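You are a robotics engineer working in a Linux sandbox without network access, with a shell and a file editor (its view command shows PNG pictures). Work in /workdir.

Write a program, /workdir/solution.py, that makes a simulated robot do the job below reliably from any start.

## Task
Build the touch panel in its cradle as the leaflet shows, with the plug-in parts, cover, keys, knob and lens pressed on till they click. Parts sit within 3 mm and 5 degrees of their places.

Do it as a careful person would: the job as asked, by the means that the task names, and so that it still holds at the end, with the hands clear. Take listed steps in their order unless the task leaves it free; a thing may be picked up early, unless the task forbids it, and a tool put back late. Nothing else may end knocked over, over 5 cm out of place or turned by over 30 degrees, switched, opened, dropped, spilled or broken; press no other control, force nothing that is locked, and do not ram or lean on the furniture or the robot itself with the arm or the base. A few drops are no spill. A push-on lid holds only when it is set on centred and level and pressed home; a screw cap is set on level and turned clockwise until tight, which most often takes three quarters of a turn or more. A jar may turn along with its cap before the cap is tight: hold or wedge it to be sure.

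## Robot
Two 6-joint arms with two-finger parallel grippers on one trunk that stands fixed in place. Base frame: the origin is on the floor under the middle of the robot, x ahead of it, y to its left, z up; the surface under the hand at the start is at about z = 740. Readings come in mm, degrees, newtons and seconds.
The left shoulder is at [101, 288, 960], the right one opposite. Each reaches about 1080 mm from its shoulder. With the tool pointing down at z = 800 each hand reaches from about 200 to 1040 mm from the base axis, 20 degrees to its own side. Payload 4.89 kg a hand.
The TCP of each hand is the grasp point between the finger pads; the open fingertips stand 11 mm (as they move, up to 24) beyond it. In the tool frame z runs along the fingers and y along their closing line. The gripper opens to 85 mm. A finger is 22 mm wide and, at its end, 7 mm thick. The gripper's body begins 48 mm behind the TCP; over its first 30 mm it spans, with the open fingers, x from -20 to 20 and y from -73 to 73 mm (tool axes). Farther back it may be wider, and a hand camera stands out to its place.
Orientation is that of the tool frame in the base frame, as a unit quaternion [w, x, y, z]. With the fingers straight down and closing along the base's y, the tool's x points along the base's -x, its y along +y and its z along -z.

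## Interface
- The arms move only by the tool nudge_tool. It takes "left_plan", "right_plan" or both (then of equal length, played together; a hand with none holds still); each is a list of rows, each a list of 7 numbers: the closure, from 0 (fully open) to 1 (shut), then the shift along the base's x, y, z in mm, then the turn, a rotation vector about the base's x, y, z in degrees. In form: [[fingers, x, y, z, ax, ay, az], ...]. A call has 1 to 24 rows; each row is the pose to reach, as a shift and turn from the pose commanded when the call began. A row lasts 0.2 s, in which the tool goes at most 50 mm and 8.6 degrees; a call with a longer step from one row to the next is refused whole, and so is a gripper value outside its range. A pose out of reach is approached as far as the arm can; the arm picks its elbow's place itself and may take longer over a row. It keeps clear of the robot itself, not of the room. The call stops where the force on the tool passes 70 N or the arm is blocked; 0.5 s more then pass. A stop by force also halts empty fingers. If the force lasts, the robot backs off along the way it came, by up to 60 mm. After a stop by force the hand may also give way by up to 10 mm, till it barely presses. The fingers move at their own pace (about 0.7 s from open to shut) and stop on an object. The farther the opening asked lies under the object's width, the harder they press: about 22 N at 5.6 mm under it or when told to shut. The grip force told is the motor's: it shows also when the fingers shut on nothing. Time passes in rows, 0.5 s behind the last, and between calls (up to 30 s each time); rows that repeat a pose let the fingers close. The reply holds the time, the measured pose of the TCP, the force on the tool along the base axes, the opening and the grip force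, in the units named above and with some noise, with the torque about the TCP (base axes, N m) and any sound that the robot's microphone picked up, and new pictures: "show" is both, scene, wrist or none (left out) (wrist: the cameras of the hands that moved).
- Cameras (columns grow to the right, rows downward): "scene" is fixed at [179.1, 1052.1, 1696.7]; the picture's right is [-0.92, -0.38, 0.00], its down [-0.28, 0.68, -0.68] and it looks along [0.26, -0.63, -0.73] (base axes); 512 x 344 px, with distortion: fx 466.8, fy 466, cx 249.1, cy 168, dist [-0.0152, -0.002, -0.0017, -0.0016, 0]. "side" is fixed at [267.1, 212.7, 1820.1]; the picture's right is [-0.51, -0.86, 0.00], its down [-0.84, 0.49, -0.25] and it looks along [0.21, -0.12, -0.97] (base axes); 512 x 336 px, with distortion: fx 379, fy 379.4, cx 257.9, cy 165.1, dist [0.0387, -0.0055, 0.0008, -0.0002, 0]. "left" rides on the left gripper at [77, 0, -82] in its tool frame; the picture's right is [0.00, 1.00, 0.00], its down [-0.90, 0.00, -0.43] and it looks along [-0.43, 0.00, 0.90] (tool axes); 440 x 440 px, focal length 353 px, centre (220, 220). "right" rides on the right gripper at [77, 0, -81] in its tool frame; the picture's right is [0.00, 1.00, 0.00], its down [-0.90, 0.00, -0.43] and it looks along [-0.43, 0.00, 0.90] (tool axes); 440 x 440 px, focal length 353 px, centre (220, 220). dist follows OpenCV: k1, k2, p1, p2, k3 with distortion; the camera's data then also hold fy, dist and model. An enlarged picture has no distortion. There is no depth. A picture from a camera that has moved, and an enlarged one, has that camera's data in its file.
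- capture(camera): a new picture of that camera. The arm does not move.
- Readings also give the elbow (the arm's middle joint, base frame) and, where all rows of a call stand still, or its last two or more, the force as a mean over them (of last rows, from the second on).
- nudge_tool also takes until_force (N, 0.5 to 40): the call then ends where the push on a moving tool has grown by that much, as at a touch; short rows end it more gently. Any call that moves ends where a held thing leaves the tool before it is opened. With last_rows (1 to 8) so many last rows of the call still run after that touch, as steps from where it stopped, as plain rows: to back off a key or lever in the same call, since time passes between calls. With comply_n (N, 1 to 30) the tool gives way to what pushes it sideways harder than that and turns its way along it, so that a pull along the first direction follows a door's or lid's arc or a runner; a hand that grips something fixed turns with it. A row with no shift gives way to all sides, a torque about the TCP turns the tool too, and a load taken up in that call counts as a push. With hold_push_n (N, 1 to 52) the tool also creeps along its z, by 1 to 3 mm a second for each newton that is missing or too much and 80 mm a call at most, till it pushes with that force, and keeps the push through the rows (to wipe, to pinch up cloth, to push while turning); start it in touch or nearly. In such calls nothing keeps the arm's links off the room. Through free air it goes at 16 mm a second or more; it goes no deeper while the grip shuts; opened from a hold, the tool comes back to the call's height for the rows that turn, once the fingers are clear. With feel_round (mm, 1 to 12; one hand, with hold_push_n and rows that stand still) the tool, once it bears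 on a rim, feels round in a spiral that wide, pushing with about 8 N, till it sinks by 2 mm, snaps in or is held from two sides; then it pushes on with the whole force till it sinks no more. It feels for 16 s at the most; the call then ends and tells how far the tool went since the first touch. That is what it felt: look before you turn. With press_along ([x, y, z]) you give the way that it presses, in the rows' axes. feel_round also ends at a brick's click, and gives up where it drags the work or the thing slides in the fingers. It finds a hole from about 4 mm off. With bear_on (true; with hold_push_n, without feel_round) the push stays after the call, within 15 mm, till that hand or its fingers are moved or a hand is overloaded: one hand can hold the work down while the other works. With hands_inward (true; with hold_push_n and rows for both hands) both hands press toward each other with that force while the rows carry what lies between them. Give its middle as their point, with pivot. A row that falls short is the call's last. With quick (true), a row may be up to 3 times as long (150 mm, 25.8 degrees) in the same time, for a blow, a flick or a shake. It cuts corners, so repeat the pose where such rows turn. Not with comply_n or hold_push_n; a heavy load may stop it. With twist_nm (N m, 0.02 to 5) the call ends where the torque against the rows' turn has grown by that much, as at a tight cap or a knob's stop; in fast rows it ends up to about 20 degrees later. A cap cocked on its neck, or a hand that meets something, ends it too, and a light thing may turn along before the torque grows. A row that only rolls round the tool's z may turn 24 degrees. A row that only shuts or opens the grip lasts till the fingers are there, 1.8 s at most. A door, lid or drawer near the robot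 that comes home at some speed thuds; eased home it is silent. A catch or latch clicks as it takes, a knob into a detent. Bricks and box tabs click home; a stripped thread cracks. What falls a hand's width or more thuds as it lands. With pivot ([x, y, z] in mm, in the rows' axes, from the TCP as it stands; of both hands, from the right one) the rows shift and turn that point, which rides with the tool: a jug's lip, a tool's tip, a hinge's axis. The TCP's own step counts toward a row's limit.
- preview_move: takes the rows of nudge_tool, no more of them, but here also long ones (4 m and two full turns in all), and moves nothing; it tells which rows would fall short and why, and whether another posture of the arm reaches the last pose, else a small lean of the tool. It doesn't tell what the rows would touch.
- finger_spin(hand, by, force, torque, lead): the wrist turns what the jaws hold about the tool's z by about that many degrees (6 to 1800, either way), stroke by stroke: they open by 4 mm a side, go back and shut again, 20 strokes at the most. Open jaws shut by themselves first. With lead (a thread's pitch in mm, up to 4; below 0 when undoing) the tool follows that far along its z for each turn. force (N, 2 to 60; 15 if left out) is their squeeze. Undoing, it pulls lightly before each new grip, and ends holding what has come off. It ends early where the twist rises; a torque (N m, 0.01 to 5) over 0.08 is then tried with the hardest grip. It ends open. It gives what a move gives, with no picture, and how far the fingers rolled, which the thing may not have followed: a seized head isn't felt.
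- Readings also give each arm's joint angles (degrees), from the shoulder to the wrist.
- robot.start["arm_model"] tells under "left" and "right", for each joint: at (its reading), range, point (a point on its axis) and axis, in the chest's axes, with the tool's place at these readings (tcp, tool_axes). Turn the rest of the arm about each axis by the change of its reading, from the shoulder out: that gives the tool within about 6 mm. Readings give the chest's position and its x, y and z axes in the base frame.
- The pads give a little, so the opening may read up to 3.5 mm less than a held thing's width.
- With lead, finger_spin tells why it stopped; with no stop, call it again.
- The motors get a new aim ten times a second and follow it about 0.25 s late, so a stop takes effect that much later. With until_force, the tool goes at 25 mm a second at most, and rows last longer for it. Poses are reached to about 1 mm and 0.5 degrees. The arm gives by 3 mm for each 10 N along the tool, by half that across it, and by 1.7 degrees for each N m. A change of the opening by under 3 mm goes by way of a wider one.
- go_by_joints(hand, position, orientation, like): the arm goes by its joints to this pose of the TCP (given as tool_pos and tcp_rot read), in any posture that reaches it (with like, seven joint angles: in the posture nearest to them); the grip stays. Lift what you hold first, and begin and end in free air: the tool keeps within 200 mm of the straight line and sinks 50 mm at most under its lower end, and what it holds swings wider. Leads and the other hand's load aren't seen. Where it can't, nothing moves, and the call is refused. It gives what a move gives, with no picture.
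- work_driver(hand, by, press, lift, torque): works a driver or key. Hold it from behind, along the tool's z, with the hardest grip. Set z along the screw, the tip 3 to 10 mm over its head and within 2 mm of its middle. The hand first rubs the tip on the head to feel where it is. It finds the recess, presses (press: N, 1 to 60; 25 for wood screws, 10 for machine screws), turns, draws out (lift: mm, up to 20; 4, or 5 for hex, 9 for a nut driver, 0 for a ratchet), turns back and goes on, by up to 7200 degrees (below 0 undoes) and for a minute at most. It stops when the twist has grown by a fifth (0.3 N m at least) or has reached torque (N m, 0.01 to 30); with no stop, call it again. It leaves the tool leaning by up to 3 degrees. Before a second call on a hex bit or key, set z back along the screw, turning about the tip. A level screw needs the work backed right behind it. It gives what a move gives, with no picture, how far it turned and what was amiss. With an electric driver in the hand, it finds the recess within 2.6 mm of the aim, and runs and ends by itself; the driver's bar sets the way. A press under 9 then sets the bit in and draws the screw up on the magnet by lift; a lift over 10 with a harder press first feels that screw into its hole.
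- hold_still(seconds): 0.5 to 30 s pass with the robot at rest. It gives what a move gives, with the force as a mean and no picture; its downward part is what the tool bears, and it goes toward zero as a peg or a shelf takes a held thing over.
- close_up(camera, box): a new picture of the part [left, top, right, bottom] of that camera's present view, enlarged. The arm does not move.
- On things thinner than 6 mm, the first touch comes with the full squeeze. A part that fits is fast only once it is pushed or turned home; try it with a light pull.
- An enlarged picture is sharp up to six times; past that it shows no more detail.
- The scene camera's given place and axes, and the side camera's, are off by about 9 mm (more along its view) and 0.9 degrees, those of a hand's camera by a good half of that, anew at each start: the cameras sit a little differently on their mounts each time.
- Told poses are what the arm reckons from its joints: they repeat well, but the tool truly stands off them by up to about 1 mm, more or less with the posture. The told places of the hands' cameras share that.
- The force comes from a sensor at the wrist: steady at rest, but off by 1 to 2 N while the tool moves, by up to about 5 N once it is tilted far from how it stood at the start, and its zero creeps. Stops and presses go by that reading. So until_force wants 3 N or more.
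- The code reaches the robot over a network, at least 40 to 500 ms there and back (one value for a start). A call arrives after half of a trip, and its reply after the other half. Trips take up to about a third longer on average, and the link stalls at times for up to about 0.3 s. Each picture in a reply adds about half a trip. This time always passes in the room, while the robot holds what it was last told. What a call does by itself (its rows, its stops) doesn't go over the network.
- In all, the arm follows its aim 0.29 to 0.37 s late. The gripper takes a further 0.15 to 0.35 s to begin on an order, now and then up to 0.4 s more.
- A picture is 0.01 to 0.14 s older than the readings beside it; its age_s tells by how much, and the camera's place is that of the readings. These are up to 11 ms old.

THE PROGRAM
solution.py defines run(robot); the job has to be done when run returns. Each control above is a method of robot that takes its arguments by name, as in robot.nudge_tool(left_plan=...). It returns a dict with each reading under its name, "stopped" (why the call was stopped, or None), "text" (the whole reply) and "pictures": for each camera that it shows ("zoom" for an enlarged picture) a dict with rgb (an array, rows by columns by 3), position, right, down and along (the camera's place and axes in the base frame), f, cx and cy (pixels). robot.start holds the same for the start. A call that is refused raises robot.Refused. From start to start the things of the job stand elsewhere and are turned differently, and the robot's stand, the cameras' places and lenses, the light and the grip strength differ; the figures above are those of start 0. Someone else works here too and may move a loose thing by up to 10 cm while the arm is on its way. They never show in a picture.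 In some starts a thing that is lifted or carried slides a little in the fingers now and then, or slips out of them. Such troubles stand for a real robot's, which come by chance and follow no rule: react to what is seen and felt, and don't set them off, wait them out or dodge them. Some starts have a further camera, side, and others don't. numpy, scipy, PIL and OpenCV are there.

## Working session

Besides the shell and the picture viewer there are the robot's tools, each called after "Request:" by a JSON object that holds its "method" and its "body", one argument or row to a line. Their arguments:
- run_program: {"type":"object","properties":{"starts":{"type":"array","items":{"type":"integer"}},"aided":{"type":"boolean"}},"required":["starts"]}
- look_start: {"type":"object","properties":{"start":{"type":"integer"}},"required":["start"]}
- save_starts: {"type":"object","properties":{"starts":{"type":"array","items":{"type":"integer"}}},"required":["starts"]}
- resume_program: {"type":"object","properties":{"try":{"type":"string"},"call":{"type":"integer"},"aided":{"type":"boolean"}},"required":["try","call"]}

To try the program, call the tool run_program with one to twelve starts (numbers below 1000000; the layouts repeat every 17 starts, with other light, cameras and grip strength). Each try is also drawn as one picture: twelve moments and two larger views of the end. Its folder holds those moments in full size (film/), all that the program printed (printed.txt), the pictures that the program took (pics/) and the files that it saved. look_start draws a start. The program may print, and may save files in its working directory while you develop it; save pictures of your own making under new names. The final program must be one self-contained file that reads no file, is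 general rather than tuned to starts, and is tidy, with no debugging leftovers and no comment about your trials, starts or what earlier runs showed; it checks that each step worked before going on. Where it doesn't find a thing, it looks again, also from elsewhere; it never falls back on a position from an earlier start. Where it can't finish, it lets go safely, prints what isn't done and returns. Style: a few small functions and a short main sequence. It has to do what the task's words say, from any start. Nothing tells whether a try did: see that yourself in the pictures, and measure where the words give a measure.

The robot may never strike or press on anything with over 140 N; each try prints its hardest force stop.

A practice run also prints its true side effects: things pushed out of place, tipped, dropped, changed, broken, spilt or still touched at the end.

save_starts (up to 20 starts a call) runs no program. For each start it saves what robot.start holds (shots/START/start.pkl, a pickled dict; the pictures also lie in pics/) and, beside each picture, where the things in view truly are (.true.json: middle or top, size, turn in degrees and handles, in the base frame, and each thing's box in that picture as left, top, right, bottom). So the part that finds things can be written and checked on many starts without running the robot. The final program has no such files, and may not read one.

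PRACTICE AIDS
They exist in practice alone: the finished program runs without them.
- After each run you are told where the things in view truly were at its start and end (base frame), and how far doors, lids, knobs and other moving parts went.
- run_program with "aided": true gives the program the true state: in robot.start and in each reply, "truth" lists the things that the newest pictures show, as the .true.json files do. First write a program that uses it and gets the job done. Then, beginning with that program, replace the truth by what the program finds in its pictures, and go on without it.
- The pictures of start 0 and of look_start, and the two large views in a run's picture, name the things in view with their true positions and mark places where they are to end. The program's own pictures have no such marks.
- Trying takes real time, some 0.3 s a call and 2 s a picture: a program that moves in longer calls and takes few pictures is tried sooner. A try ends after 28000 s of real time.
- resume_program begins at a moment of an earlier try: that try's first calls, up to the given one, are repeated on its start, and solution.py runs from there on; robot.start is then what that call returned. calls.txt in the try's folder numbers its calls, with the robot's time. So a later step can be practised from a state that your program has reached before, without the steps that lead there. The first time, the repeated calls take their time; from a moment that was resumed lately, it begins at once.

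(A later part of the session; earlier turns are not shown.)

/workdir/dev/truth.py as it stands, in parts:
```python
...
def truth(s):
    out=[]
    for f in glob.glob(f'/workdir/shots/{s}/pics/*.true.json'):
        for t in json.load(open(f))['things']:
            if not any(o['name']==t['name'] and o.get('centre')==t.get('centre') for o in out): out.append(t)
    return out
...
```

```bash
cd /workdir && cat src/e_job.py
```

```text
# ---------------------------------------------------------------- the bench

BENCH_Z = 740.0
TRAVEL = 110.0              # height of the fingertips over the bench between places


def calibrate(hand, cradle):
    """Finds how the hand's camera truly sits, and where the cradle is for this hand."""
    views = [hand.view_from_above(raised(cradle, 10), height, None, hand.heading(cradle) + turn, slant)
             for turn, height, slant in ((0, 330, 15), (0, 210, 28), (-70, 230, 10), (-140, 260, 25),
                                         (70, 280, 30), (140, 220, 15))]
    cradle = snap(CRADLE.shape, views[0], cradle, (15, 15, 10, 0, 0, 3))
    seen = [snap(CRADLE.shape, v, cradle, (18, 18, 6, 0, 0, 2)) for v in views]
    seen = [fit(CRADLE.shape, [v], T, (5, 5, 5, 1, 1, 1)) for v, T in zip(views, seen)]
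    good = [(v, T) for v, T in zip(views, seen) if support(CRADLE.shape, v, T) > 0.5]
    if len(good) < 4:
        raise Setback("the cradle doesn't show clearly")
    hand.go(pose(*cradle[:2, 3], BENCH_Z + 50, az=yaw_of(hand.aim)), opening=20, rest=2)
    if not hand.push_down(28, 4, 1.5):
        raise Setback("the cradle wasn't felt")
    cradle = pose(*cradle[:2, 3], hand.at[2, 3] - tip_reach(hand.opening) - CRADLE.height, az=yaw_of(cradle))
    hand.go(raised(hand.aim, TRAVEL))
    rough, before, x = cradle, hand.mount, np.zeros(12)
    for reach in (None, None, None, 2, 1.5, 1, 1, 0.7, 0.7):
        rows, misfits, weights = [], [], []
        for view, T in good:
            if reach:
                points, slopes, misfit, weight = edge_equations(CRADLE.shape, view, cradle, reach)
            else:
                corners = np.repeat(outline(CRADLE.size, 10), 3, 0)
                points, slopes, weight = apply(cradle, corners), np.tile(np.eye(3), (4, 1)), np.ones(12)
                misfit = ((apply(view.camera @ inv(view.told @ before) @ T, corners) - points) * slopes).sum(1)
            rows.append(np.c_[twist_rows(points, slopes, cradle), -twist_rows(points, slopes, view.camera)])
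            misfits.append(misfit)
            weights.append(weight)
        x = improved(x, *map(np.concatenate, (rows, misfits, weights)),
                     (20, 20, 0, 0.03, 0.03, 3, 8, 8, 8, 1, 1, 1))
        cradle, hand.mount = rough @ pose(*x[:6]), before @ pose(*x[6:])
    hand.cradle = cradle
    log('calib', hand.name, x.round(2), cradle[:3, 3].round(2), [round(support(CRADLE.shape, v, cradle), 2) for v in views])


class Bench:
    """Both hands and what they have seen."""

    def __init__(self, robot):
        self.hands = [Hand(robot, "left"), Hand(robot, "right")]
        self.views, self.leads, self.surveys = [], {}, 0
        self.built = {CRADLE: np.eye(4)}

    def take(self, hand):
        """Gets the other hand out of this one's way."""
        for other in self.hands:
            parked = pose(other.base[0] + 330, other.base[1] + other.side * 270, BENCH_Z + 320, az=other.side * 30)
            if other is not hand and norm(step_between(other.aim, parked)) > 10:
                other.go(parked)
        return hand

    def survey(self):
        """Pictures the whole bench from above, each time from other places."""
        dx, dy = ((0, 0), (100, 130), (-50, -110))[self.surveys % 3]
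        self.views, self.leads, self.surveys = [], {}, self.surveys + 1
        for hand, columns in zip(self.hands[::-1], ((-450, -170), (670, 390, 110))):
            self.take(hand)
            stops = [(590, y) for y in columns] + [(330, y) for y in columns[::-1]]
            views = []
            for x, y in stops:
                hand.move(pose(x + dx, y + dy, BENCH_Z + 320), opening=FULL_OPENING, rest=1)
                views.append(hand.look())
            hand.mat = bench_colour(np.array([log_colours(v.rgb[:280]) for v in views]), hand.mat)
            self.views += views

    def candidates(self, kind):
        """Places where the survey shows something like this kind of part, the likeliest first."""
        if kind not in self.leads:
            count = {SPACER: 7, RELAY: 3}.get(kind, 2)
            found = [s for v in self.views for s in sightings(kind, v, BENCH_Z, count)]
            self.leads[kind] = leads = []
            for merit, T in sorted(found, key=lambda s: -s[0]):
                if merit > 0.3 and all(norm(T[:2, 3] - U[:2, 3]) > 15 for _, U in leads):
                    leads.append((merit, T))
            log('leads', kind.name, [(round(m, 2), T[:2, 3].round().tolist()) for m, T in leads[:6]])
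        return self.leads[kind]

    def find_cradle(self):
        if not self.candidates(CRADLE):
            raise Setback("the cradle isn't in sight")
        cradle = self.candidates(CRADLE)[0][1]
        label = np.array([(x, -71, 10) for x in range(-18, 19)])
        cradle = max((cradle, cradle @ pose(az=180)), key=lambda T: sum(
            v.sample(v.colours["white"], apply(T, label)).sum() for v in self.views))
        for hand in self.hands:
            calibrate(self.take(hand), cradle)
            cradle = hand.cradle


# ---------------------------------------------------------------- picking up

def middle(kind, T):
    return T @ pose(z=kind.height / 2)


def inspect(hand, kind, rough):
    """Looks closely where a part should lie; returns its pose and the views."""
    level = hand.cradle[2, 3]
    height, radius = (220, 70) if kind.small else (270, kind.radius + 45)
    views = [hand.view_from_above(pose(*rough[:2, 3], level + kind.height / 2), height, radius, slant=12 if kind.small else 18)]
    found = sightings(kind, views[0], level)
    log('inspect', kind.name, [(round(m, 2), T[:2, 3].round(1).tolist()) for m, T in found])
    found = [s for s in found if s[0] > 0.5]
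    if not found:
        return None, views
    T = min(found, key=lambda s: norm(s[1][:2, 3] - rough[:2, 3]))[1]
    if kind in (DISPLAY, GLASS):
        hand.go(hand.aim @ pose(-60, 0, -30), rest=2)
        views.append(hand.look(T, radius))
        tries = []
        for ax, ay in product((-10, 0, 10), (-7, 0, 7)):
            U = snap(kind.shape, views[0], pose(*T[:2, 3], level + 5, az=yaw_of(T)) @ pose(ax=ax, ay=ay), (4, 4, 6, 0, 0, 3))
            U = fit(kind.shape, views, U, (5, 5, 5, 8, 8, 5), reaches=(3, 2, 2, 1.5, 1, 1, 0.7, 0.5))
            tries.append((sum(likeness(kind, v, U) for v in views), U))
        T = max(tries, key=lambda s: s[0])[1]
        log('pane', [round(m, 2) for m, _ in tries], show(T))
    return T, views


def hand_on(T, grip, flip):
    """The hand's pose when it holds a part at T by this grip."""
    x, y, tips, yaw, width = grip
    return T @ pose(x, y, tips + tip_reach(width), az=yaw + flip)


def grip_opening(kind, width):
    return width + (10 if kind.small or width > 40 else 12)


def crowding(kind, T, at, opening, views):
    """How much of the fingers and the camera would stand where no view shows free room."""
    tip = -tip_reach(opening)
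    probes = [(x, side * (opening / 2 + y), tip + z, weight) for side in (-1, 1)
              for xs, y, z, weight in (((-11, -5, 0, 5, 11), 2, 0, 1), ((-11, -5, 0, 5, 11), 7, 0, 1),
                                       ((-8, 0, 8), 13, 6, 1), ((-15, 15), 4, 0, 0.3),
                                       ((-13, -5, 5, 13), 18, 6, 0.2), ((-17, 0, 17), 31, 38, 0.3))
              for x in xs] + [(-100, y, 75, 0.5) for y in (-20, 0, 20)]
    probes = np.array(probes)
    points = apply(at, probes[:, :3])
    free = np.max([v.sample(v.colours["bench"] | v.silhouette(kind.shape, T, 2), points) for v in views], 0)
    return ((1 - free) * probes[:, 3]).sum()


def at_travel(hand, T):
    return raised(T, hand.cradle[2, 3] + TRAVEL + 24 - T[2, 3])


def choose_grasp(bench, hand, step, T, views):
    """The freest grasp that the arm can take to the seat: part's pose, hand's pose, width, seat."""
    kind, host = step.kind, hand.cradle @ bench.built[step.host]
    turns = np.arange(0, 360, kind.symmetry)
    options = []
    for turn, (rank, grip), flip in product(turns, enumerate(kind.grips), (0,) if kind.small else (0, 180)):
        part = T @ pose(az=turn)
        at, opening = hand_on(part, grip, flip), grip_opening(kind, grip[4])
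        tips = apply(at, outline((22, grip[4] + 14), -tip_reach(grip[4])))
        at = raised(at, max(0, hand.cradle[2, 3] + 0.6 - tips[:, 2].min()))
        cost = crowding(kind, T, at, opening, views + bench.views) + 0.2 * rank
        for seat_turn in turns if kind.symmetry >= 90 else (0, 90, 180, 270):
            seat = step.seat @ pose(az=seat_turn)
            if step.host is COVER and seat_turn % 180:
                continue
            there = host @ seat @ inv(part) @ at
            twists = np.abs([wrap(yaw_of(H) - hand.heading(H)) for H in (at, there)])
            if twists.max() < 168:
                options.append((cost + ((twists / 150) ** 2).sum() + abs(wrap(yaw_of(at) - yaw_of(there))) / 400, part, at, there, grip[4], seat))
    for cost, part, at, there, width, seat in sorted(options, key=lambda o: o[0])[:25]:
        if hand.can_go(at_travel(hand, at), at, at_travel(hand, at), at_travel(hand, there), there):
            log('grasp', round(cost, 2), show(at), show(there), width)
            return part, at, width, seat
    raise Setback(f"no grasp of the {kind.name} is in reach")


def pick(hand, kind, T, at, width):
    """Grips the part at T and lifts it; returns its pose in the hand."""
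    hover = raised(at, 45)
    hand.go(at_travel(hand, at), hover, opening=grip_opening(kind, width), rest=2)
    view = hand.look(middle(kind, T), kind.radius + 12)
    seen = fit(kind.shape, [view], T, (1, 1, 0.2, 0, 0, 0 if np.isscalar(kind.size) else 1))
    log('hover', step_between(T, seen).round(2), round(support(kind.shape, view, seen), 2), round(likeness(kind, view, seen), 2))
    if support(kind.shape, view, seen) < 0.35:
        raise Setback(f"the {kind.name} isn't there any more")
    hand.settle(hover)
    if hand.push_down(hand.at[2, 3] - at[2, 3], 4, 4):
        log('bump', step_between(hand.at, at).round(1))
        hand.go(raised(hand.aim, 1.0))
    hand.set_opening(width - 12)
    log('gripped', hand.opening, width, step_between(hand.at, at).round(2))
    if not max(0.7, width - 4.5) < hand.opening < width + 1.5:
        raise Setback(f"the fingers closed to {hand.opening} mm, not on the {kind.name}")
    held = inv(hand.at) @ T
    hand.go(raised(hand.aim, 15), pace=6)
    hand.go(at_travel(hand, hand.aim), pace=30)
    return held


# ---------------------------------------------------------------- putting in

def see_held(kind, view, held):
    """How the part truly sits in the fingers."""
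    pinch = view.hand_at @ pose(z=5 - tip_reach(view.hand.opening))
    expected = view.hand_at @ held
    spread = (3, 1, 3, 1, 6, 0 if np.isscalar(kind.size) else 1)
    tries = [fit(kind.shape, [view], T, spread, pinch, reaches=(1.5, 1, 1, 0.7, 0.5, 0.3, 0.3))
             for T in (expected, snap(kind.shape, view, expected, (6, 0, 6, 0, 12, 0), pinch))]
    log('held', [((step_between(held, inv(view.hand_at) @ T)).round(2).tolist(), round(support(kind.shape, view, T), 2)) for T in tries])
    return inv(view.hand_at) @ max(tries, key=lambda T: support(kind.shape, view, T))


def put_in(bench, hand, step, seat, held, width):
    kind, host = step.kind, hand.cradle @ bench.built[step.host]
    hand.go(at_travel(hand, host @ seat @ inv(held)), pace=35)
    for attempt in range(3):
        hand.go(raised(host @ seat @ inv(held), step.entry + 8), pace=20, rest=2)
        view = hand.look(middle(kind, hand.at @ held), 30 if kind.small else 200)
        held = see_held(kind, view, held)
        others = [(kind.shape, hand.at @ held)]
        seen = fit(step.host.shape, [view], host, (0.7, 0.7, 0.1, 0, 0, 0.1), host @ seat, others, (1.5, 1, 0.7, 0.5, 0.3))
        log('host', step_between(host @ seat, seen @ seat).round(2), round(support(step.host.shape, view, seen, others), 2), len(view.edges(step.host.shape, seen, others)[0]))
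        goal = host @ seat @ inv(held)
        hand.settle(raised(goal, step.entry + 3))
        log('settled', step_between(goal, hand.at).round(2))
        clicks = hand.clicks
        hand.push_down(step.entry + 9, 8, 1.5)
        gap = hand.at[2, 3] - goal[2, 3]
        log('down', step_between(goal, hand.at).round(2), hand.clicks - clicks)
        if gap < min(step.entry - 1.5, 4):
            if kind.click:
                hand.push_down(gap + 12, 25, 1.0)
                log('pressed', step_between(goal, hand.at).round(2), hand.clicks - clicks)
            break
    hand.set_opening(width + 6)
    hand.go(raised(hand.aim, 15), pace=8)
    hand.go(at_travel(hand, hand.aim))


def check(bench, hand, step):
    kind, target = step.kind, hand.cradle @ bench.built[step.host] @ step.seat
    view = hand.view_from_above(middle(kind, target), 200 if kind.small else 260, kind.radius + 12, slant=20)
    T = fit(kind.shape, [view], target, (2, 2, 2, 1, 1, 0 if np.isscalar(kind.size) else 2))
    log('CHECK', kind.name, step_between(target, T).round(2), round(support(kind.shape, view, T), 2), round(likeness(kind, view, T), 2))
    T = fit(kind.shape, [view], target, (2, 2, 0, 0, 0, 0 if np.isscalar(kind.size) else 2))
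    bench.built[kind] = inv(hand.cradle) @ T


def do_step(bench, step):
    kind = step.kind
    target = bench.hands[0].cradle @ bench.built[step.host] @ step.seat
    leads = bench.candidates(kind)
    while leads:
        rough = leads.pop(0)[1]
        hand = bench.take(min(bench.hands, key=lambda h: max(h.distance(rough), h.distance(target))))
        T, views = inspect(hand, kind, rough)
        if T is not None:
            T, at, width, seat = choose_grasp(bench, hand, step, T, views)
            held = pick(hand, kind, T, at, width)
            put_in(bench, hand, step, seat, held, width)
            check(bench, hand, step)
            return
    raise Setback(f"no {kind.name} is in sight")


def run(robot):
    bench = Bench(robot)
    bench.survey()
    bench.find_cradle()
    for step in STEPS:
        log('=====', step.kind.name)
        do_step(bench, step)
```

```bash
cd /workdir && ls runs/007_start7 | head -20; sed -n 121,400p runs/007_start7/printed.txt | cut -c1-260
```

```text
calls.txt
calls_full.txt
film
film.png
meta.pkl
pics
printed.txt
solution.py
[357 635s] grasp 0.31 (442.6 -127.6 768.2 yaw -86.4 tilt 0.0) (526.6 106.4 811.5 yaw -89.9 tilt 0.0) 14
[359 641s] hover [ 0.13  0.3   0.01 -0.    0.    0.06] 0.9 0.9
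[362 648s] gripped 13.9 14 [-0.34  0.34 -0.28 -0.25  0.07  0.02]
[367 656s] held [([-0.64, -0.08, 0.25, -0.12, -0.04, -0.03], 0.9), ([-0.67, -0.09, 0.28, -0.14, -0.02, -0.03], 0.91)]
[367 656s] host [-0.52  0.42 -0.   -0.    0.    0.  ] 0.73 104
[370 661s] settled [-0.05  0.16 12.02  0.06 -0.09  0.17]
[371 665s] down [-0.15  0.36  0.72 -0.11 -0.09  0.17] 0
[377 672s] CHECK display carrier [-0.43 -0.55  0.41 -0.28  0.04  0.16] 0.91 0.54
[377 672s] ===== display module
[377 672s] leads display module [(0.92, [591.0, 506.0]), (0.42, [613.0, -74.0]), (0.41, [521.0, -579.0]), (0.4, [590.0, -84.0]), (0.4, [508.0, 39.0]), (0.36, [636.0, 321.0])]
[380 680s] inspect display module [(0.68, [591.9, 503.9])]
[382 683s] pane [1.23, 1.17, 1.17, 1.82, 1.82, 1.82, 1.32, 1.31, 1.21] (590.3 505.8 748.6 yaw 1.5 tilt 0.5)
[383 683s] grasp 0.48 (590.3 505.9 767.4 yaw 1.5 tilt 0.5) (573.1 112.9 804.8 yaw -89.7 tilt 0.0) 54
[385 690s] hover [-0.54 -0.14  0.02  0.   -0.   -0.01] 0.97 0.92
[391 702s] gripped 54.1 54 [ 0.14  1.15 -0.22 -0.02 -0.   -0.36]
[396 710s] held [([-1.28, -0.87, 0.63, -0.52, 0.37, -0.6], 0.71), ([1.21, -0.2, -3.83, -0.54, -3.28, -0.63], 0.7)]
[396 710s] host [ 0.35  0.43  0.12 -0.   -0.   -0.04] 0.81 440
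[400 717s] settled [-0.2  -0.01 12.63 -0.12 -0.26 -0.05]
[401 720s] down [ 0.5   0.49  2.73 -0.04  0.14 -0.05] 0
[407 727s] CHECK display module [-1.06 -0.53  1.83 -0.13 -0.01 -0.12] 0.95 0.9
[407 727s] ===== cover glass
[407 727s] leads cover glass [(0.96, [619.0, -306.0]), (0.69, [605.0, 500.0]), (0.57, [612.0, -72.0]), (0.55, [510.0, 41.0]), (0.53, [480.0, 425.0]), (0.52, [468.0, 324.0])]
[411 741s] inspect cover glass [(0.86, [611.6, -308.6])]
[413 744s] pane [1.68, 1.69, 1.32, 1.68, 1.68, 1.31, 0.78, 1.7, 1.7] (611.3 -308.5 747.7 yaw -1.6 tilt 1.1)
[414 744s] grasp 0.36 (611.5 -308.7 766.5 yaw -1.6 tilt 1.1) (572.8 111.7 811.3 yaw 90.0 tilt 0.1) 54
[416 749s] hover [ 0.09  0.25 -0.11  0.   -0.    0.25] 0.75 0.74
[422 760s] gripped 54.1 54 [-0.49 -0.03 -0.13 -0.44 -0.11  0.12]
[427 770s] held [([0.27, 0.17, -0.35, -0.25, -0.84, -0.08], 0.72), ([0.19, 0.11, 0.1, -0.39, -0.77, -0.02], 0.58)]
[427 770s] host [-0.74 -0.16  0.15  0.   -0.   -0.1 ] 0.86 338
[431 776s] settled [-0.43  0.28  5.76 -0.36  0.04  0.34]
[432 778s] down [ 0.37 -0.02  0.46 -0.2   0.53  0.34] 0
[438 785s] CHECK cover glass [-0.42  0.07  0.04 -0.28  0.6   0.57] 0.73 0.68
[438 785s] ===== front cover
[438 785s] leads front cover [(0.92, [619.0, -135.0]), (0.36, [828.0, 48.0]), (0.36, [876.0, 376.0])]
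[441 794s] inspect front cover [(0.92, [619.2, -134.9])]
[442 794s] grasp 0.25 (627.2 -171.9 808.0 yaw -0.1 tilt 0.0) (567.2 63.3 825.7 yaw -0.1 tilt 0.1) 4
[444 799s] hover [0.06 0.14 0.1  0.   0.   0.02] 0.96 0.93
[450 811s] gripped 4.0 4 [-0.03  0.32 -0.15  0.23  0.46 -0.12]
[455 818s] held [([0.09, -0.64, -0.05, -0.06, 0.17, -0.02], 0.91), ([0.09, -0.64, -0.04, -0.07, 0.17, -0.02], 0.91)]
[455 818s] host [-0.15  0.    0.01 -0.    0.    0.04] 0.81 160
[459 824s] settled [ 0.27 -0.2  40.78 -0.24 -0.05  0.  ]
[461 832s]    >> heard: snap
[461 832s] down [ 0.07 -0.4   0.18 -0.13  0.18  0.12] 0
[462 836s] pressed [ 0.37  0.1   0.08 -0.24 -0.28  0.12] 0
[468 842s] CHECK front cover [-0.06  0.09  0.5   0.13  0.23  0.17] 0.91 0.89
[468 842s] ===== green key cap
[468 842s] leads green key cap [(0.84, [389.0, -6.0]), (0.65, [346.0, 267.0]), (0.43, [513.0, 444.0]), (0.36, [506.0, 303.0])]
[472 855s] inspect green key cap [(0.91, [389.1, -4.8])]
[473 855s] grasp 0.89 (389.1 -4.8 771.2 yaw -31.4 tilt 0.0) (526.6 155.3 826.6 yaw -89.7 tilt 0.0) 16
[475 859s] hover [-0.44  0.41 -0.   -0.   -0.    0.21] 1.0 1.0
[481 871s] gripped 15.8 16 [ 0.68  0.3   0.51 -0.25 -0.05 -0.16]
[486 878s] held [([-0.27, -0.51, -0.17, -0.08, -0.06, 0.25], 0.82), ([-0.33, -0.51, -0.11, -0.06, -0.03, 0.25], 0.81)]
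[486 878s] host [-0.01  0.45 -0.01  0.    0.   -0.  ] 0.79 63
[490 885s] settled [-0.25 -0.34  8.73  0.01 -0.14 -0.04]
[491 888s]    >> heard: snap
[491 888s] down [-0.15  0.06  0.23  0.01 -0.14 -0.04] 0
[492 891s]    >> heard: pop
[492 891s] pressed [ 0.15  0.06  0.03  0.01 -0.14 -0.04] 0
[498 898s] CHECK green key cap [-0.02  0.07  0.58 -0.03 -0.01 -0.12] 0.92 0.92
[498 898s] ===== yellow key cap
[498 898s] leads yellow key cap [(0.82, [546.0, -17.0])]
[501 902s] inspect yellow key cap [(0.9, [544.6, -16.3])]
[502 902s] grasp 3.24 (544.6 -16.3 771.2 yaw -83.4 tilt 0.0) (526.7 125.3 826.6 yaw -89.7 tilt 0.0) 16
[504 905s] hover [ 0.16  0.1   0.03 -0.   -0.   -0.04] 0.88 0.88
[509 915s] bump [-0.7 -0.1 -2.5 -0.2 -0.  -0.2]
[511 918s] gripped 15.8 16 [-0.74 -0.12 -3.39 -0.16 -0.01 -0.18]
[516 925s] held [([-0.55, 0.33, -0.09, 0.04, 0.18, -0.16], 0.85), ([-0.57, 0.33, -0.08, 0.04, 0.21, -0.16], 0.85)]
[516 925s] host [ 0.06  0.28 -0.01  0.    0.   -0.  ] 0.82 61
[520 932s] settled [-0.4  -0.52  8.21 -0.06  0.21  0.02]
[521 934s]    >> heard: snap, snap
[521 934s] down [-0.2   0.18  0.31 -0.06  0.21  0.02] 0
[522 938s] pressed [-0.2  -0.02 -2.49 -0.06  0.05 -0.06] 0
[529 947s] CHECK yellow key cap [-0.18 -0.14  0.21 -0.09 -0.02  0.01] 0.94 0.94
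[529 947s] ===== blue key cap
[529 947s] leads blue key cap [(0.94, [492.0, -320.0]), (0.56, [513.0, -56.0]), (0.44, [431.0, -68.0]), (0.4, [728.0, -554.0]), (0.37, [296.0, 504.0]), (0.37, [433.0, -203.0])]
[533 957s] inspect blue key cap [(0.97, [492.0, -319.5])]
[534 957s] grasp 0.38 (492.0 -319.5 770.9 yaw -11.8 tilt 0.0) (526.5 94.4 826.3 yaw 90.0 tilt 0.1) 16
[536 960s] hover [-0.11 -0.26  0.04  0.   -0.   -0.  ] 0.99 0.99
[541 970s] gripped 15.8 16 [ 0.05 -0.09  0.2   0.16  0.44  0.27]
[546 979s] held [([0.42, 0.31, 0.17, 0.22, 0.21, -0.48], 0.84), ([0.46, -0.05, 0.25, 0.14, -0.07, -0.3], 0.78)]
[546 979s] host [ 0.07 -0.35 -0.    0.   -0.   -0.  ] 0.66 62
[550 985s] settled [-0.03 -0.28  7.08  0.34  0.3  -0.12]
[551 988s]    >> heard: snap
[551 988s] down [-0.13 -0.58  0.28  0.34  0.3  -0.12] 0
[552 991s] pressed [ 0.07 -0.28 -0.02  0.34  0.3  -0.12] 0
[558 999s] CHECK blue key cap [ 0.12 -0.18  0.77  0.02  0.04 -0.21] 0.93 0.93
[558 999s] ===== red key cap
[558 999s] leads red key cap [(0.97, [536.0, -260.0])]
[561 1004s] inspect red key cap [(0.87, [536.2, -259.5])]
[562 1004s] grasp 0.64 (536.2 -259.5 770.9 yaw -20.3 tilt 0.0) (526.5 64.4 826.3 yaw 90.0 tilt 0.1) 16
[564 1010s] hover [ 0.19 -0.08  0.03  0.   -0.   -0.41] 0.99 0.99
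[567 1017s] gripped 15.8 16 [-0.38 -0.03 -0.2  -0.08 -0.45 -0.13]
[572 1026s] held [([1.74, 0.04, 1.31, -0.09, -8.33, 0.1], 0.71), ([0.97, 0.02, 0.4, -0.06, -0.16, 0.01], 0.79)]
[572 1026s] host [ 0.12 -0.18  0.    0.   -0.   -0.01] 0.59 68
[576 1032s] settled [-0.61 -0.33  8.07  0.01  0.02 -0.2 ]
[577 1035s]    >> heard: snap
[577 1035s] down [ 0.19 -0.03  0.77  0.01  0.02 -0.2 ] 0
[578 1038s]    >> heard: pop
[578 1038s] pressed [ 0.49  0.27  0.07  0.17 -0.14 -0.2 ] 0
[584 1045s] CHECK red key cap [-0.46 -0.65  0.41  0.07  0.02 -0.11] 0.91 0.91
[584 1045s] ===== lens
[584 1045s] leads lens [(0.97, [359.0, 222.0]), (0.54, [547.0, -18.0])]
[588 1055s] inspect lens [(0.91, [358.2, 221.4])]
[589 1055s] grasp 0.45 (358.2 221.4 770.7 yaw -90.0 tilt 0.0) (527.2 37.3 826.1 yaw -89.7 tilt 0.0) 15
[591 1060s] hover [ 0.16  0.71  0.01 -0.    0.   -0.  ] 1.0 1.0
[596 1071s] gripped 14.9 15 [-0.24  0.04 -0.06 -0.08 -0.08 -0.16]
[601 1078s] held [([-0.83, -0.48, 0.09, -0.32, -0.2, -0.0], 0.85), ([-0.9, -0.47, 0.18, -0.3, -0.2, -0.0], 0.86)]
[601 1078s] host [-0.64  0.31  0.   -0.    0.   -0.  ] 0.77 39
[605 1084s] settled [-0.23  0.02  6.98  0.2   0.06  0.04]
[606 1087s]    >> heard: snap
[606 1087s] down [-0.33 -0.08  0.18  0.12 -0.02  0.04] 0
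[607 1091s]    >> heard: snap
[607 1091s] pressed [-0.23 -0.18 -1.12  0.2   0.06 -0.12] 0
[613 1098s] CHECK lens [-0.65  0.11  0.46 -0.16  0.03 -0.  ] 1.0 1.0
[613 1098s] ===== knob
[613 1098s] leads knob [(0.99, [435.0, 196.0]), (0.53, [486.0, 17.0]), (0.53, [653.0, 287.0]), (0.43, [613.0, -3.0]), (0.41, [560.0, 292.0]), (0.39, [662.0, 441.0])]
[616 1102s] inspect knob [(0.92, [434.0, 196.9]), (0.37, [489.0, 200.1]), (0.21, [491.0, 162.6])]
[617 1102s] grasp 0.35 (434.0 196.9 768.0 yaw -45.0 tilt 0.0) (574.2 37.6 830.4 yaw -89.7 tilt 0.0) 24.4
[619 1106s] hover [-0.32 -0.12 -0.02 -0.   -0.    0.  ] 1.0 1.0
[625 1118s] gripped 23.8 24.4 [-0.25 -0.14 -0.5  -0.04 -0.11  0.13]
[630 1125s] held [([0.64, -0.01, -0.74, -0.09, -0.31, 0.0], 0.84), ([0.67, -0.01, -0.78, -0.09, -0.32, 0.0], 0.83)]
[630 1125s] host [ 0.07  0.06  0.   -0.    0.    0.  ] 0.8 27
[634 1131s] settled [ 0.28 -0.75 12.96  0.39 -0.11  0.01]
[635 1135s]    >> heard: snap
[635 1135s] down [ 0.08 -0.55 -0.34  0.23  0.05  0.01] 0
[636 1138s]    >> heard: pop
[636 1138s] pressed [ 0.18 -0.95 -4.24  0.23 -0.11  0.01] 0
[643 1147s] CHECK knob [-0.07 -0.83 -0.9  -0.23  0.21 -0.  ] 0.92 0.92
[643 1147s] real 1097 cpu 80
                                                                                                                                                                                                                                                                    
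```

View /workdir/runs/007_start7/film.png

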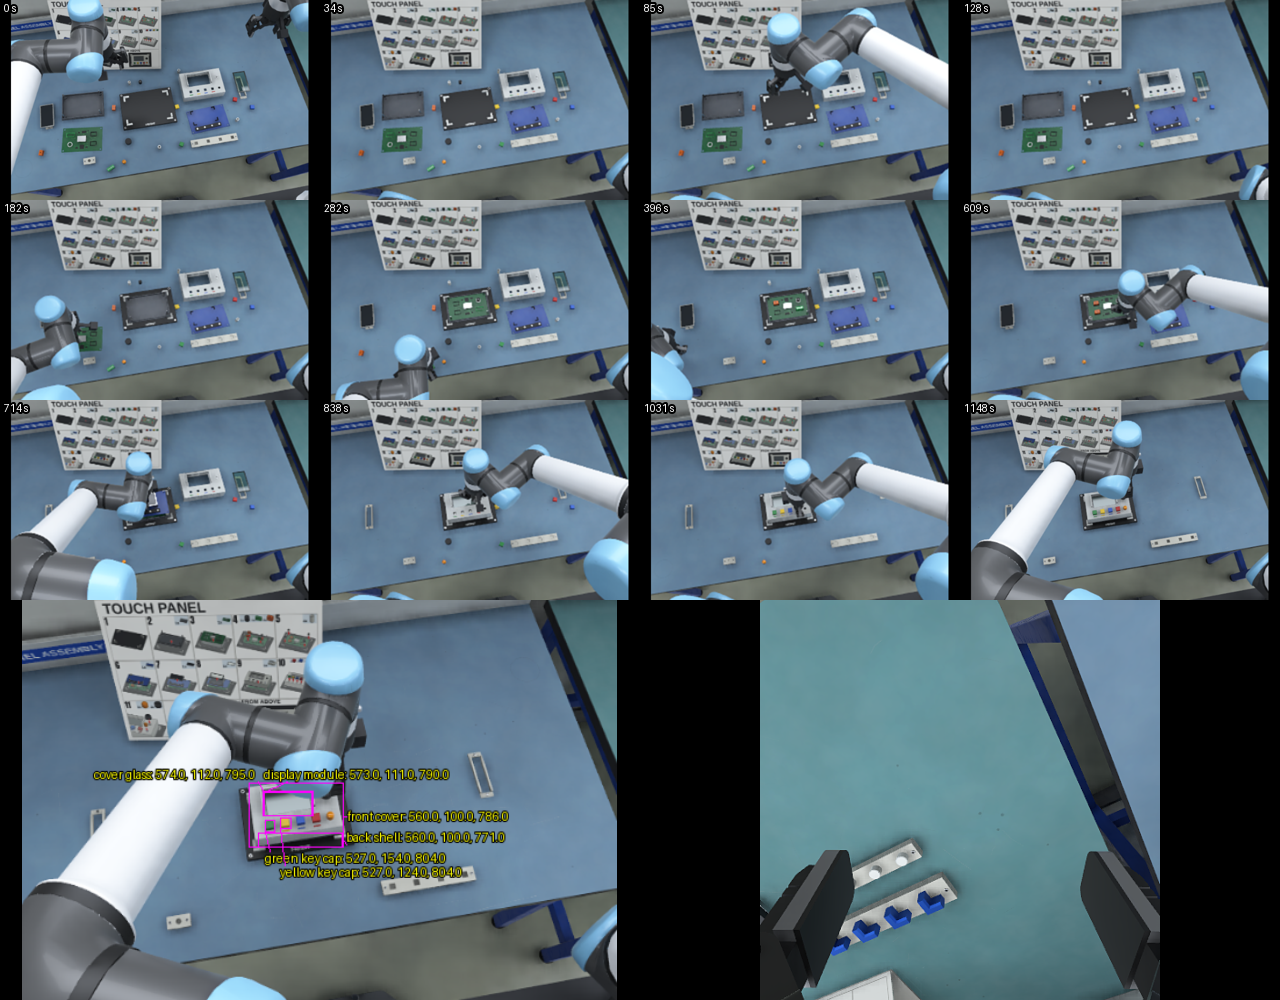

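```bash
cd /workdir && grep -n "heard" runs/007_start7/calls_full.txt | cut -c1-420; echo; sed -n 1,120p runs/007_start7/printed.txt | grep -E "=====|>>|down|pressed|CHECK|calib" | cut -c1-200
```

```text
146:146 257.2 nudge_tool left 9 [0.98, 0.0, 0.0, -13.0, -0.0, 0.0, -0.0] {'until_force': 8} -> [579.1, 54.3, 791.3] [-0.9, 0.4, 1.4] 13.5 27.3 ['heard: snap', "stopped in row 8 (left hand): the force on the tool changed by as much as was asked; the commanded pose now lies on the row's line, as far along as the tool got"]
175:175 310.5 nudge_tool left 10 [1.0, 0.0, 0.0, -14.0, -0.0, 0.0, 0.0] {'until_force': 8} -> [541.3, 54.7, 792.9] [-0.6, 0.1, 0.2] 11.9 27.8 ['heard: snap', "stopped in row 10 (left hand): the force on the tool changed by as much as was asked; the commanded pose now lies on the row's line, as far along as the tool got"]
203:203 364.7 nudge_tool left 10 [0.91, 0.0, 0.0, -14.0, -0.0, -0.0, 0.0] {'until_force': 8} -> [580.6, 144.6, 793.4] [-0.2, -0.1, 0.8] 20.1 27.5 ['heard: snap', "stopped in row 9 (left hand): the force on the tool changed by as much as was asked; the commanded pose now lies on the row's line, as far along as the tool got"]
232:232 414.2 nudge_tool left 10 [0.99, 0.0, 0.0, -14.0, -0.0, -0.0, -0.0] {'until_force': 8} -> [541.9, 143.5, 793.6] [-0.5, 0.2, 1.1] 12.9 27.7 ['heard: snap', "stopped in row 10 (left hand): the force on the tool changed by as much as was asked; the commanded pose now lies on the row's line, as far along as the tool got"]
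461:461 832.0 nudge_tool right 11 [1.0, 0.0, 0.0, -16.16, 0.0, 0.0, 0.0] {'until_force': 8} -> [567.0, 63.2, 826.1] [-0.2, 0.3, -0.2] 4.0 25.2 ['heard: snap', "stopped in row 11 (right hand): the force on the tool changed by as much as was asked; the commanded pose now lies on the row's line, as far along as the tool got"]
491:491 887.5 nudge_tool left 10 [0.95, 0.0, 0.0, -14.0, -0.0, -0.0, -0.0] {'until_force': 8} -> [526.3, 155.5, 826.5] [0.5, -0.1, 0.0] 15.8 28.2 ['heard: snap', "stopped in row 10 (left hand): the force on the tool changed by as much as was asked; the commanded pose now lies on the row's line, as far along as the tool got"]
492:492 890.8 nudge_tool left 13 [0.95, 0.0, 0.0, -12.23, -0.0, -0.0, -0.0] {'until_force': 25} -> [526.6, 155.5, 826.3] [0.1, -0.1, 1.3] 15.8 27.8 ['heard: pop', "stopped in row 12 (left hand): the force on the tool changed by as much as was asked; the commanded pose now lies on the row's line, as far along as the tool got"]
521:521 934.4 nudge_tool left 10 [0.95, 0.0, 0.0, -14.0, 0.0, 0.0, -0.0] {'until_force': 8} -> [527.0, 125.1, 830.4] [-0.2, 0.1, 0.3] 15.8 28.3 ['heard: snap, snap', "stopped in row 10 (left hand): the force on the tool changed by as much as was asked; the commanded pose now lies on the row's line, as far along as the tool got"]
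551:551 987.7 nudge_tool right 10 [0.95, 0.0, 0.0, -14.0, -0.0, -0.0, -0.0] {'until_force': 8} -> [526.5, 93.2, 826.2] [-0.1, 0.1, 1.1] 15.8 27.5 ['heard: snap', "stopped in row 9 (right hand): the force on the tool changed by as much as was asked; the commanded pose now lies on the row's line, as far along as the tool got"]
577:577 1034.9 nudge_tool right 10 [0.95, 0.0, 0.0, -14.0, -0.0, 0.0, 0.0] {'until_force': 8} -> [526.6, 63.8, 826.9] [-0.5, 0.1, 0.3] 15.8 27.8 ['heard: snap', "stopped in row 9 (right hand): the force on the tool changed by as much as was asked; the commanded pose now lies on the row's line, as far along as the tool got"]
578:578 1038.4 nudge_tool right 13 [0.95, 0.0, 0.0, -12.77, -0.0, 0.0, 0.0] {'until_force': 25} -> [526.9, 64.1, 826.2] [-0.4, 0.0, -0.1] 15.8 27.6 ['heard: pop', "stopped in row 13 (right hand): the force on the tool changed by as much as was asked; the commanded pose now lies on the row's line, as far along as the tool got"]
606:606 1087.2 nudge_tool left 10 [0.96, 0.0, 0.0, -14.0, 0.0, 0.0, -0.0] {'until_force': 8} -> [527.4, 36.2, 826.2] [-0.7, 0.5, 0.6] 14.9 27.7 ['heard: snap', "stopped in row 9 (left hand): the force on the tool changed by as much as was asked; the commanded pose now lies on the row's line, as far along as the tool got"]
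607:607 1091.0 nudge_tool left 13 [0.96, 0.0, 0.0, -12.18, 0.0, 0.0, -0.0] {'until_force': 25} -> [527.5, 36.1, 824.9] [-0.7, 1.0, 1.4] 14.9 28.2 ['heard: snap', "stopped in row 13 (left hand): the force on the tool changed by as much as was asked; the commanded pose now lies on the row's line, as far along as the tool got"]
635:635 1135.0 nudge_tool left 13 [0.85, 0.0, 0.0, -18.5, -0.0, -0.0, 0.0] {'until_force': 8} -> [574.5, 37.4, 831.3] [-0.1, 0.1, 0.1] 23.8 28.2 ['heard: snap', "stopped in row 13 (left hand): the force on the tool changed by as much as was asked; the commanded pose now lies on the row's line, as far along as the tool got"]
636:636 1138.4 nudge_tool left 12 [0.85, 0.0, 0.0, -11.66, -0.0, -0.0, 0.0] {'until_force': 25} -> [574.6, 37.0, 827.4] [-4.2, 0.1, 16.0] 23.8 27.6 ['heard: pop']

[46 76s] calib left [ 1.81  1.59  0.    0.    0.   -0.09 -1.03 -0.36  3.01 -0.21 -0.03  0.1 ] [559.58 101.31 739.99] [0.92, 0.92, 0.96, 0.88, 0.93, 0.9]
[71 119s] calib right [-0.86  5.48  0.    0.01 -0.05  0.31 -3.61  3.22 -0.57 -0.33  0.27 -0.24] [559.23 100.12 739.68] [0.93, 0.93, 0.9, 0.9, 0.89, 0.9]
[71 119s] ===== back shell
[91 162s] down [-0.57 -0.38  2.06 -0.03 -0.35 -0.06] 0
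[97 168s] CHECK back shell [ 0.19  0.17 -0.35 -0.02 -0.19 -0.01] 0.85 0.47
[97 168s] ===== circuit board
[121 217s] down [ 0.46  0.11 -0.19 -0.37 -0.11  0.33] 0
[127 224s] CHECK circuit board [ 0.06 -0.79 -0.08 -0.39 -0.22  0.41] 0.84 0.84
[127 224s] ===== buzzer
[146 257s]    >> heard: snap
[146 257s] down [-0.02  0.22  0.42 -0.16 -0.27 -0.04] 0
[147 261s] pressed [ 0.08  0.02 -0.58 -0.04 -0.27 -0.04] 0
[153 268s] CHECK buzzer [-0.04  0.15  0.69 -0.01  0.27  0.  ] 0.97 0.96
[153 268s] ===== terminal block
[175 310s]    >> heard: snap
[175 310s] down [-0.16  0.09 -0.61 -0.41 -0.06 -0.04] 0
[176 314s] pressed [ 0.34 -0.01 -0.71 -0.08 -0.22 -0.04] 0
[182 321s] CHECK terminal block [-0.06  0.28  0.6   0.01  0.17  0.1 ] 1.0 0.5
[182 321s] ===== relay
[203 365s]    >> heard: snap
[203 365s] down [-0.13 -0.19  0.65 -0.04 -0.5  -0.14] 0
[204 368s] pressed [ 0.67 -0.09 -1.15 -0.04 -0.04 -0.14] 0
[210 376s] CHECK relay [ 0.31  0.53  0.95  0.07  0.18 -0.01] 0.99 0.99
[210 376s] ===== relay
[232 414s]    >> heard: snap
[232 414s] down [ 0.95 -0.03 -0.95 -0.36 -0.29  0.26] 0
[233 418s] pressed [ 1.05 -0.13 -1.05  0.05 -0.37 -0.23] 0
[239 425s] CHECK relay [0.29 0.84 1.33 0.19 0.36 1.65] 0.76 0.75
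[239 425s] ===== spacer
[261 467s] down [-0.01 -0.74 -1.09 -0.15  0.13 -0.15] 0
[267 475s] CHECK spacer [-0.44 -0.43  1.   -0.02 -0.23 -0.  ] 0.97 0.87
[267 475s] ===== spacer
[287 513s] down [ 0.37 -0.32 -1.94 -0.08  0.06 -0.08] 0
[293 520s] CHECK spacer [-0.96 -0.16  0.98  0.03 -0.23 -0.  ] 0.98 0.86
[293 520s] ===== spacer
[316 559s] down [ 0.57 -0.14 -1.39 -0.25  0.13  0.1 ] 0
[322 566s] CHECK spacer [-0.6   0.2   0.82 -0.02 -0.21 -0.  ] 0.98 0.97
[322 566s] ===== spacer
[346 612s] down [ 1.09 -0.18 -1.33  0.27 -0.01  0.14] 0
[352 619s] CHECK spacer [-0.43  0.01  0.98  0.07  0.04 -0.  ] 0.97 0.97
[352 619s] ===== display carrier
```

```bash
cd /workdir && sed -n 483,500p runs/007_start7/calls_full.txt | cut -c1-330; sed -n 628,643p runs/007_start7/calls_full.txt | cut -c1-330; ls runs/007_start7/pics | tail -8; ls runs
```

```text
483 874.0 nudge_tool left 3 [0.95, 0.0, 0.0, 87.91, 0.0, -0.0, -0.0] {} -> [388.3, -4.8, 873.5] [0.3, -0.3, -0.7] 15.8 27.9 []
484 876.7 nudge_tool left 8 [0.95, 137.26, 161.03, 0.0, -0.08, 0.42, -58.49] {} -> [525.5, 156.5, 873.7] [0.0, -0.2, -0.8] 15.8 28.2 []
485 878.5 nudge_tool left 4 [0.95, 0.0, 0.0, -34.89, -0.0, 0.0, 0.0] {} -> [525.6, 156.4, 839.0] [0.0, -0.1, -0.4] 15.8 27.9 []
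486 878.5 close_up  0  {'camera': 'left', 'box': [137, 206, 306, 375]} -> ['2.60 times; it has an f, cx and cy of its own']
487 880.6 nudge_tool left 2 [0.95, 0.85, -0.96, -4.73, -0.09, -0.27, 0.03] {} -> [526.3, 155.2, 834.2] [-0.3, -0.2, -0.1] 15.8 28.0 []
488 882.0 nudge_tool left 2 [0.95, 0.15, 0.24, 0.07, -0.09, -0.27, 0.03] {} -> [526.1, 155.3, 834.1] [0.0, 0.0, -0.2] 15.8 27.4 []
489 883.3 nudge_tool left 2 [0.95, 0.35, 0.14, 0.17, -0.01, 0.14, 0.04] {} -> [527.2, 155.0, 834.1] [-0.5, -0.2, -0.5] 15.8 27.4 []
490 884.7 nudge_tool left 2 [0.95, -0.75, 0.44, 0.17, -0.01, 0.14, 0.04] {} -> [526.2, 155.1, 835.0] [-0.1, -0.3, -0.6] 15.8 27.3 []
491 887.5 nudge_tool left 10 [0.95, 0.0, 0.0, -14.0, -0.0, -0.0, -0.0] {'until_force': 8} -> [526.3, 155.5, 826.5] [0.5, -0.1, 0.0] 15.8 28.2 ['heard: snap', "stopped in row 10 (left hand): the force on the tool changed by as much as was asked; the commanded pose now lies on the row's line, as far along as the tool got"]
492 890.8 nudge_tool left 13 [0.95, 0.0, 0.0, -12.23, -0.0, -0.0, -0.0] {'until_force': 25} -> [526.6, 155.5, 826.3] [0.1, -0.1, 1.3] 15.8 27.8 ['heard: pop', "stopped in row 12 (left hand): the force on the tool changed by as much as was asked; the commanded pose now lies on the row's line, as far along as the tool got"]
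493 892.9 nudge_tool left 3 [0.74, 0.0, 0.0, 0.0, 0.0, 0.0, 0.0] {} -> [526.7, 155.5, 826.4] [-0.1, 0.0, -0.6] 22.1 0.0 []
494 894.2 nudge_tool left 2 [0.74, 0.0, 0.0, 15.0, -0.0, -0.0, -0.0] {} -> [526.5, 155.6, 840.8] [-0.2, -0.3, -1.1] 22.1 0.0 []
495 895.4 nudge_tool left 1 [0.74, 0.0, 0.0, 32.69, 0.0, 0.0, -0.0] {} -> [526.1, 155.7, 873.8] [-0.7, -0.1, -0.9] 22.1 0.1 []
496 895.4 preview_move left 1 [0.74, 0.07, -4.49, 47.4, 0.03, 0.44, -0.0] {} -> ['every row is in reach']
497 897.5 nudge_tool left 4 [0.0, 0.07, -4.49, 47.4, 0.03, 0.44, -0.0] {} -> [525.7, 151.4, 921.2] [0.0, -0.2, -1.2] 85.1 0.0 []
498 897.5 close_up  0  {'camera': 'left', 'box': [183, 147, 261, 225]} -> ['5.64 times; it has an f, cx and cy of its own']
499 897.5 preview_move left 1 [0.0, 19.89, -198.38, -35.4, 0.0, 0.0, 0.0] {} -> ['every row is in reach']
500 902.4 nudge_tool left 7 [0.0, 19.89, -198.38, -35.4, 0.0, 0.0, 0.0] {} -> [546.3, -47.4, 885.5] [-0.7, 0.0, -0.5] 85.1 0.1 []
628 1123.4 nudge_tool left 7 [0.85, 140.51, -159.73, 0.0, 0.17, -0.0, -44.96] {} -> [574.1, 37.1, 873.3] [-0.5, -0.1, -0.8] 23.8 27.6 []
629 1125.2 nudge_tool left 4 [0.85, 0.0, 0.0, -25.59, -0.0, 0.0, 0.0] {} -> [574.6, 37.5, 847.6] [0.0, -0.1, -0.7] 23.8 28.1 []
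630 1125.2 close_up  0  {'camera': 'left', 'box': [133, 207, 305, 379]} -> ['2.56 times; it has an f, cx and cy of its own']
631 1127.2 nudge_tool left 2 [0.85, -0.18, 0.45, -3.46, 0.1, -0.05, -0.01] {} -> [574.5, 37.3, 844.6] [-0.2, 0.5, -1.1] 23.8 28.1 []
632 1128.7 nudge_tool left 2 [0.85, -0.08, 0.65, -0.46, 0.1, -0.05, -0.01] {} -> [573.8, 38.6, 843.8] [-0.1, -0.3, -1.1] 23.8 27.8 []
633 1130.1 nudge_tool left 2 [0.85, 0.62, -0.65, 0.34, 0.1, -0.05, -0.01] {} -> [574.8, 38.3, 843.7] [0.0, 0.3, -1.2] 23.8 27.8 []
634 1131.4 nudge_tool left 2 [0.85, -0.38, -0.35, 0.44, 0.1, -0.05, -0.01] {} -> [574.7, 37.2, 844.6] [-0.3, 0.1, -1.0] 23.8 27.9 []
635 1135.0 nudge_tool left 13 [0.85, 0.0, 0.0, -18.5, -0.0, -0.0, 0.0] {'until_force': 8} -> [574.5, 37.4, 831.3] [-0.1, 0.1, 0.1] 23.8 28.2 ['heard: snap', "stopped in row 13 (left hand): the force on the tool changed by as much as was asked; the commanded pose now lies on the row's line, as far along as the tool got"]
636 1138.4 nudge_tool left 12 [0.85, 0.0, 0.0, -11.66, -0.0, -0.0, 0.0] {'until_force': 25} -> [574.6, 37.0, 827.4] [-4.2, 0.1, 16.0] 23.8 27.6 ['heard: pop']
637 1140.8 nudge_tool left 3 [0.64, 0.0, 0.0, 0.0, 0.0, 0.0, 0.0] {} -> [574.6, 37.0, 827.2] [-0.6, 0.7, -0.5] 30.4 0.0 []
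638 1142.2 nudge_tool left 2 [0.64, 0.0, 0.0, 15.0, -0.0, -0.0, 0.0] {} -> [573.9, 38.2, 834.5] [-0.6, 0.1, -1.2] 30.4 0.0 []
639 1143.4 nudge_tool left 1 [0.64, 0.52, -0.6, 7.9, -0.24, 0.1, -0.05] {} -> [574.3, 37.2, 842.4] [-0.2, 0.0, -1.1] 30.4 0.0 []
640 1144.5 nudge_tool left 1 [0.64, 0.0, 0.0, 31.59, -0.0, 0.0, 0.0] {} -> [574.5, 37.0, 874.3] [-0.3, 0.1, -1.1] 30.4 0.1 []
641 1144.5 preview_move left 1 [0.64, -0.23, -4.25, 54.6, -0.49, 0.15, 0.0] {} -> ['every row is in reach']
642 1147.4 nudge_tool left 4 [0.0, -0.23, -4.25, 54.6, -0.49, 0.15, 0.0] {} -> [574.7, 32.3, 928.6] [-0.6, 0.5, -1.2] 84.8 0.0 []
643 1147.4 close_up  0  {'camera': 'left', 'box': [179, 142, 261, 224]} -> ['5.37 times; it has an f, cx and cy of its own']
675_zoom.json
675_zoom.png
678_zoom.json
678_zoom.png
689_zoom.json
689_zoom.png
703_zoom.json
703_zoom.png
002_start13
003_start13
004_start7
005_start7
006_start0
006_start1
006_start2
006_start3
006_start4
006_start5
006_start6
006_start8
006_start9
007_start12
007_start7
```

```bash
cd /workdir && cat dev/truth.py dev/off.py dev/sheet.py; cat > /tmp/r.py <<'E'
import sys; sys.path.insert(0,'dev')
from truth import truth
import numpy as np
B={'L':np.array([60,420]),'R':np.array([60,-420])}
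for s in range(17):
    t=truth(s)
    if s==0: print(t)
E
python3 /tmp/r.py | cut -c1-1500
```

```text
import json,glob,pickle
def truth(s):
    out=[]
    for f in glob.glob(f'/workdir/shots/{s}/pics/*.true.json'):
        for t in json.load(open(f))['things']:
            if not any(o['name']==t['name'] and o.get('centre')==t.get('centre') for o in out): out.append(t)
    return out
if __name__=='__main__':
    for s in range(17):
        d=pickle.load(open(f'/workdir/shots/{s}/start.pkl','rb'))
        print('==',s,d['left_tool_pos'],d['right_tool_pos'],d['chest position'],list(d['pictures']),d['pictures']['scene']['position'])
        for t in sorted(truth(s),key=lambda t:t['name']):
            print('  ',t['name'],t.get('centre'),t.get('size'),t.get('yaw'),t.get('tilt'),t.get('foot_top_z'),{k:v for k,v in t.items() if k not in('name','centre','size','yaw','tilt','foot_top_z','box')} or '')
import glob,sys,time,pickle
for f in('a_geom','b_parts','c_vision'): exec(compile(open(f'/workdir/src/{f}.py').read(),f,'exec'))
import cam as C
from truth import truth
MOUNT=np.eye(4);MOUNT[:3,:3]=np.array([[0,1,0],[.9026,0,.4305],[.4305,0,-.9026]]).T;MOUNT[:3,3]=(-77,0,82)
class FH:
    def __init__(s): s.mount=np.eye(4);s.opening=85;s.mat=None
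def mk(h,c):
    h.at=None;v=View(h,c);v.hand_at=v.told@inv(MOUNT);return v
def survey_views(s):
    H={'left':FH(),'right':FH()};vs=[]
    for f in sorted(glob.glob(f'../runs/006_start{s}/pics/*.png')):
        if '000_' not in f: vs.append(mk(H[f.split('_')[-1][:-4]],C.load(f)))
    for h in H.values(): h.mat=bench_colour(np.array([log_colours(v.rgb[:280]) for v in vs if v.hand is h]))
    return vs
KINDS=[CRADLE]+list(dict.fromkeys(k for k,_,_ in STEPS))
def overlay(v,shape,T,im=None,col=(255,0,0),others=()):
    im=v.rgb.copy() if im is None else im
    for u,w in v.edges(shape,T,others)[1].round().astype(int): im[w,u]=col
    return im
import sys,glob
sys.path.insert(0,'/workdir/dev')
from cam import *
run=glob.glob('/workdir/runs/'+sys.argv[1]+'*')[0]; cols=int(sys.argv[2]); ids=[]
for a in sys.argv[3:]:
    if '-' in a: lo,hi=a.split('-'); ids+=range(int(lo),int(hi)+1)
    else: ids.append(int(a))
fs=[f for i in ids for f in sorted(glob.glob(f'{run}/pics/{i:03d}_*.png'))]
sheet([cv2.imread(f)[...,::-1] for f in fs],cols,'/workdir/view/s.png',[f.split('/')[-1][:-4] for f in fs])
[{'name': 'back shell', 'centre': [631.0, 321.0, 761.0], 'size': [170.0, 110.0, 43.0], 'yaw': -94.0, 'tilt': 0, 'foot_top_z': [740.0, 783.0], 'box': [131, 140, 200, 199]}, {'name': 'circuit board', 'centre': [440.0, 458.0, 747.0], 'size': [156.0, 96.0, 14.0], 'yaw': -168.0, 'tilt': 0, 'foot_top_z': [740.0, 754.0], 'box': [121, 219, 184, 286]}, {'name': 'spacer', 'centre': [660.0, 136.0, 751.0], 'size': [12.0, 12.0, 22.0], 'yaw': -57.0, 'tilt': 0, 'foot_top_z': [740.0, 762.0], 'box': [213, 127, 218, 133]}, {'name': 'spacer', 'centre': [408.0, 201.0, 751.0], 'size': [12.0, 12.0, 22.0], 'yaw': 101.0, 'tilt': 0, 'foot_top_z': [740.0, 762.0]}, {'name': 'spacer', 'centre': [526.0, 268.0, 751.0],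 'size': [12.0, 12.0, 22.0], 'yaw': 121.0, 'tilt': 0, 'foot_top_z': [740.0, 762.0], 'box': [195, 187, 201, 193]}, {'name': 'spacer', 'centre': [351.0, 249.0, 751.0], 'size': [12.0, 12.0, 22.0], 'yaw': 116.0, 'tilt': 0, 'foot_top_z': [740.0, 762.0]}, {'name': 'display carrier', 'centre': [503.0, -107.0, 746.0], 'size': [156.0, 96.0, 12.0], 'yaw': 89.0, 'tilt': 0, 'foot_top_z': [740.0, 752.0], 'box': [282, 109, 343, 160]}, {'name': 'display module', 'centre': [673.0, 490.0, 748.0], 'size': [96.0, 54.0, 7.0], 'yaw': -12.0, 'tilt': 5, 'foot_top_z': [740.0, 756.0], 'box': [93, 168, 119, 204]}, {'name': 'cover glass', 'centre': [565.0, -329.0, 748.0], 'size': [96.0, 54.0, 3.0], 'yaw': 32.0, 'tilt': 7, 'foot_top_z': [740.0, 755.0], 'box': [346, 71, 380, 96]}, {'name': 'relay', 'centre': [333.0, 429
```

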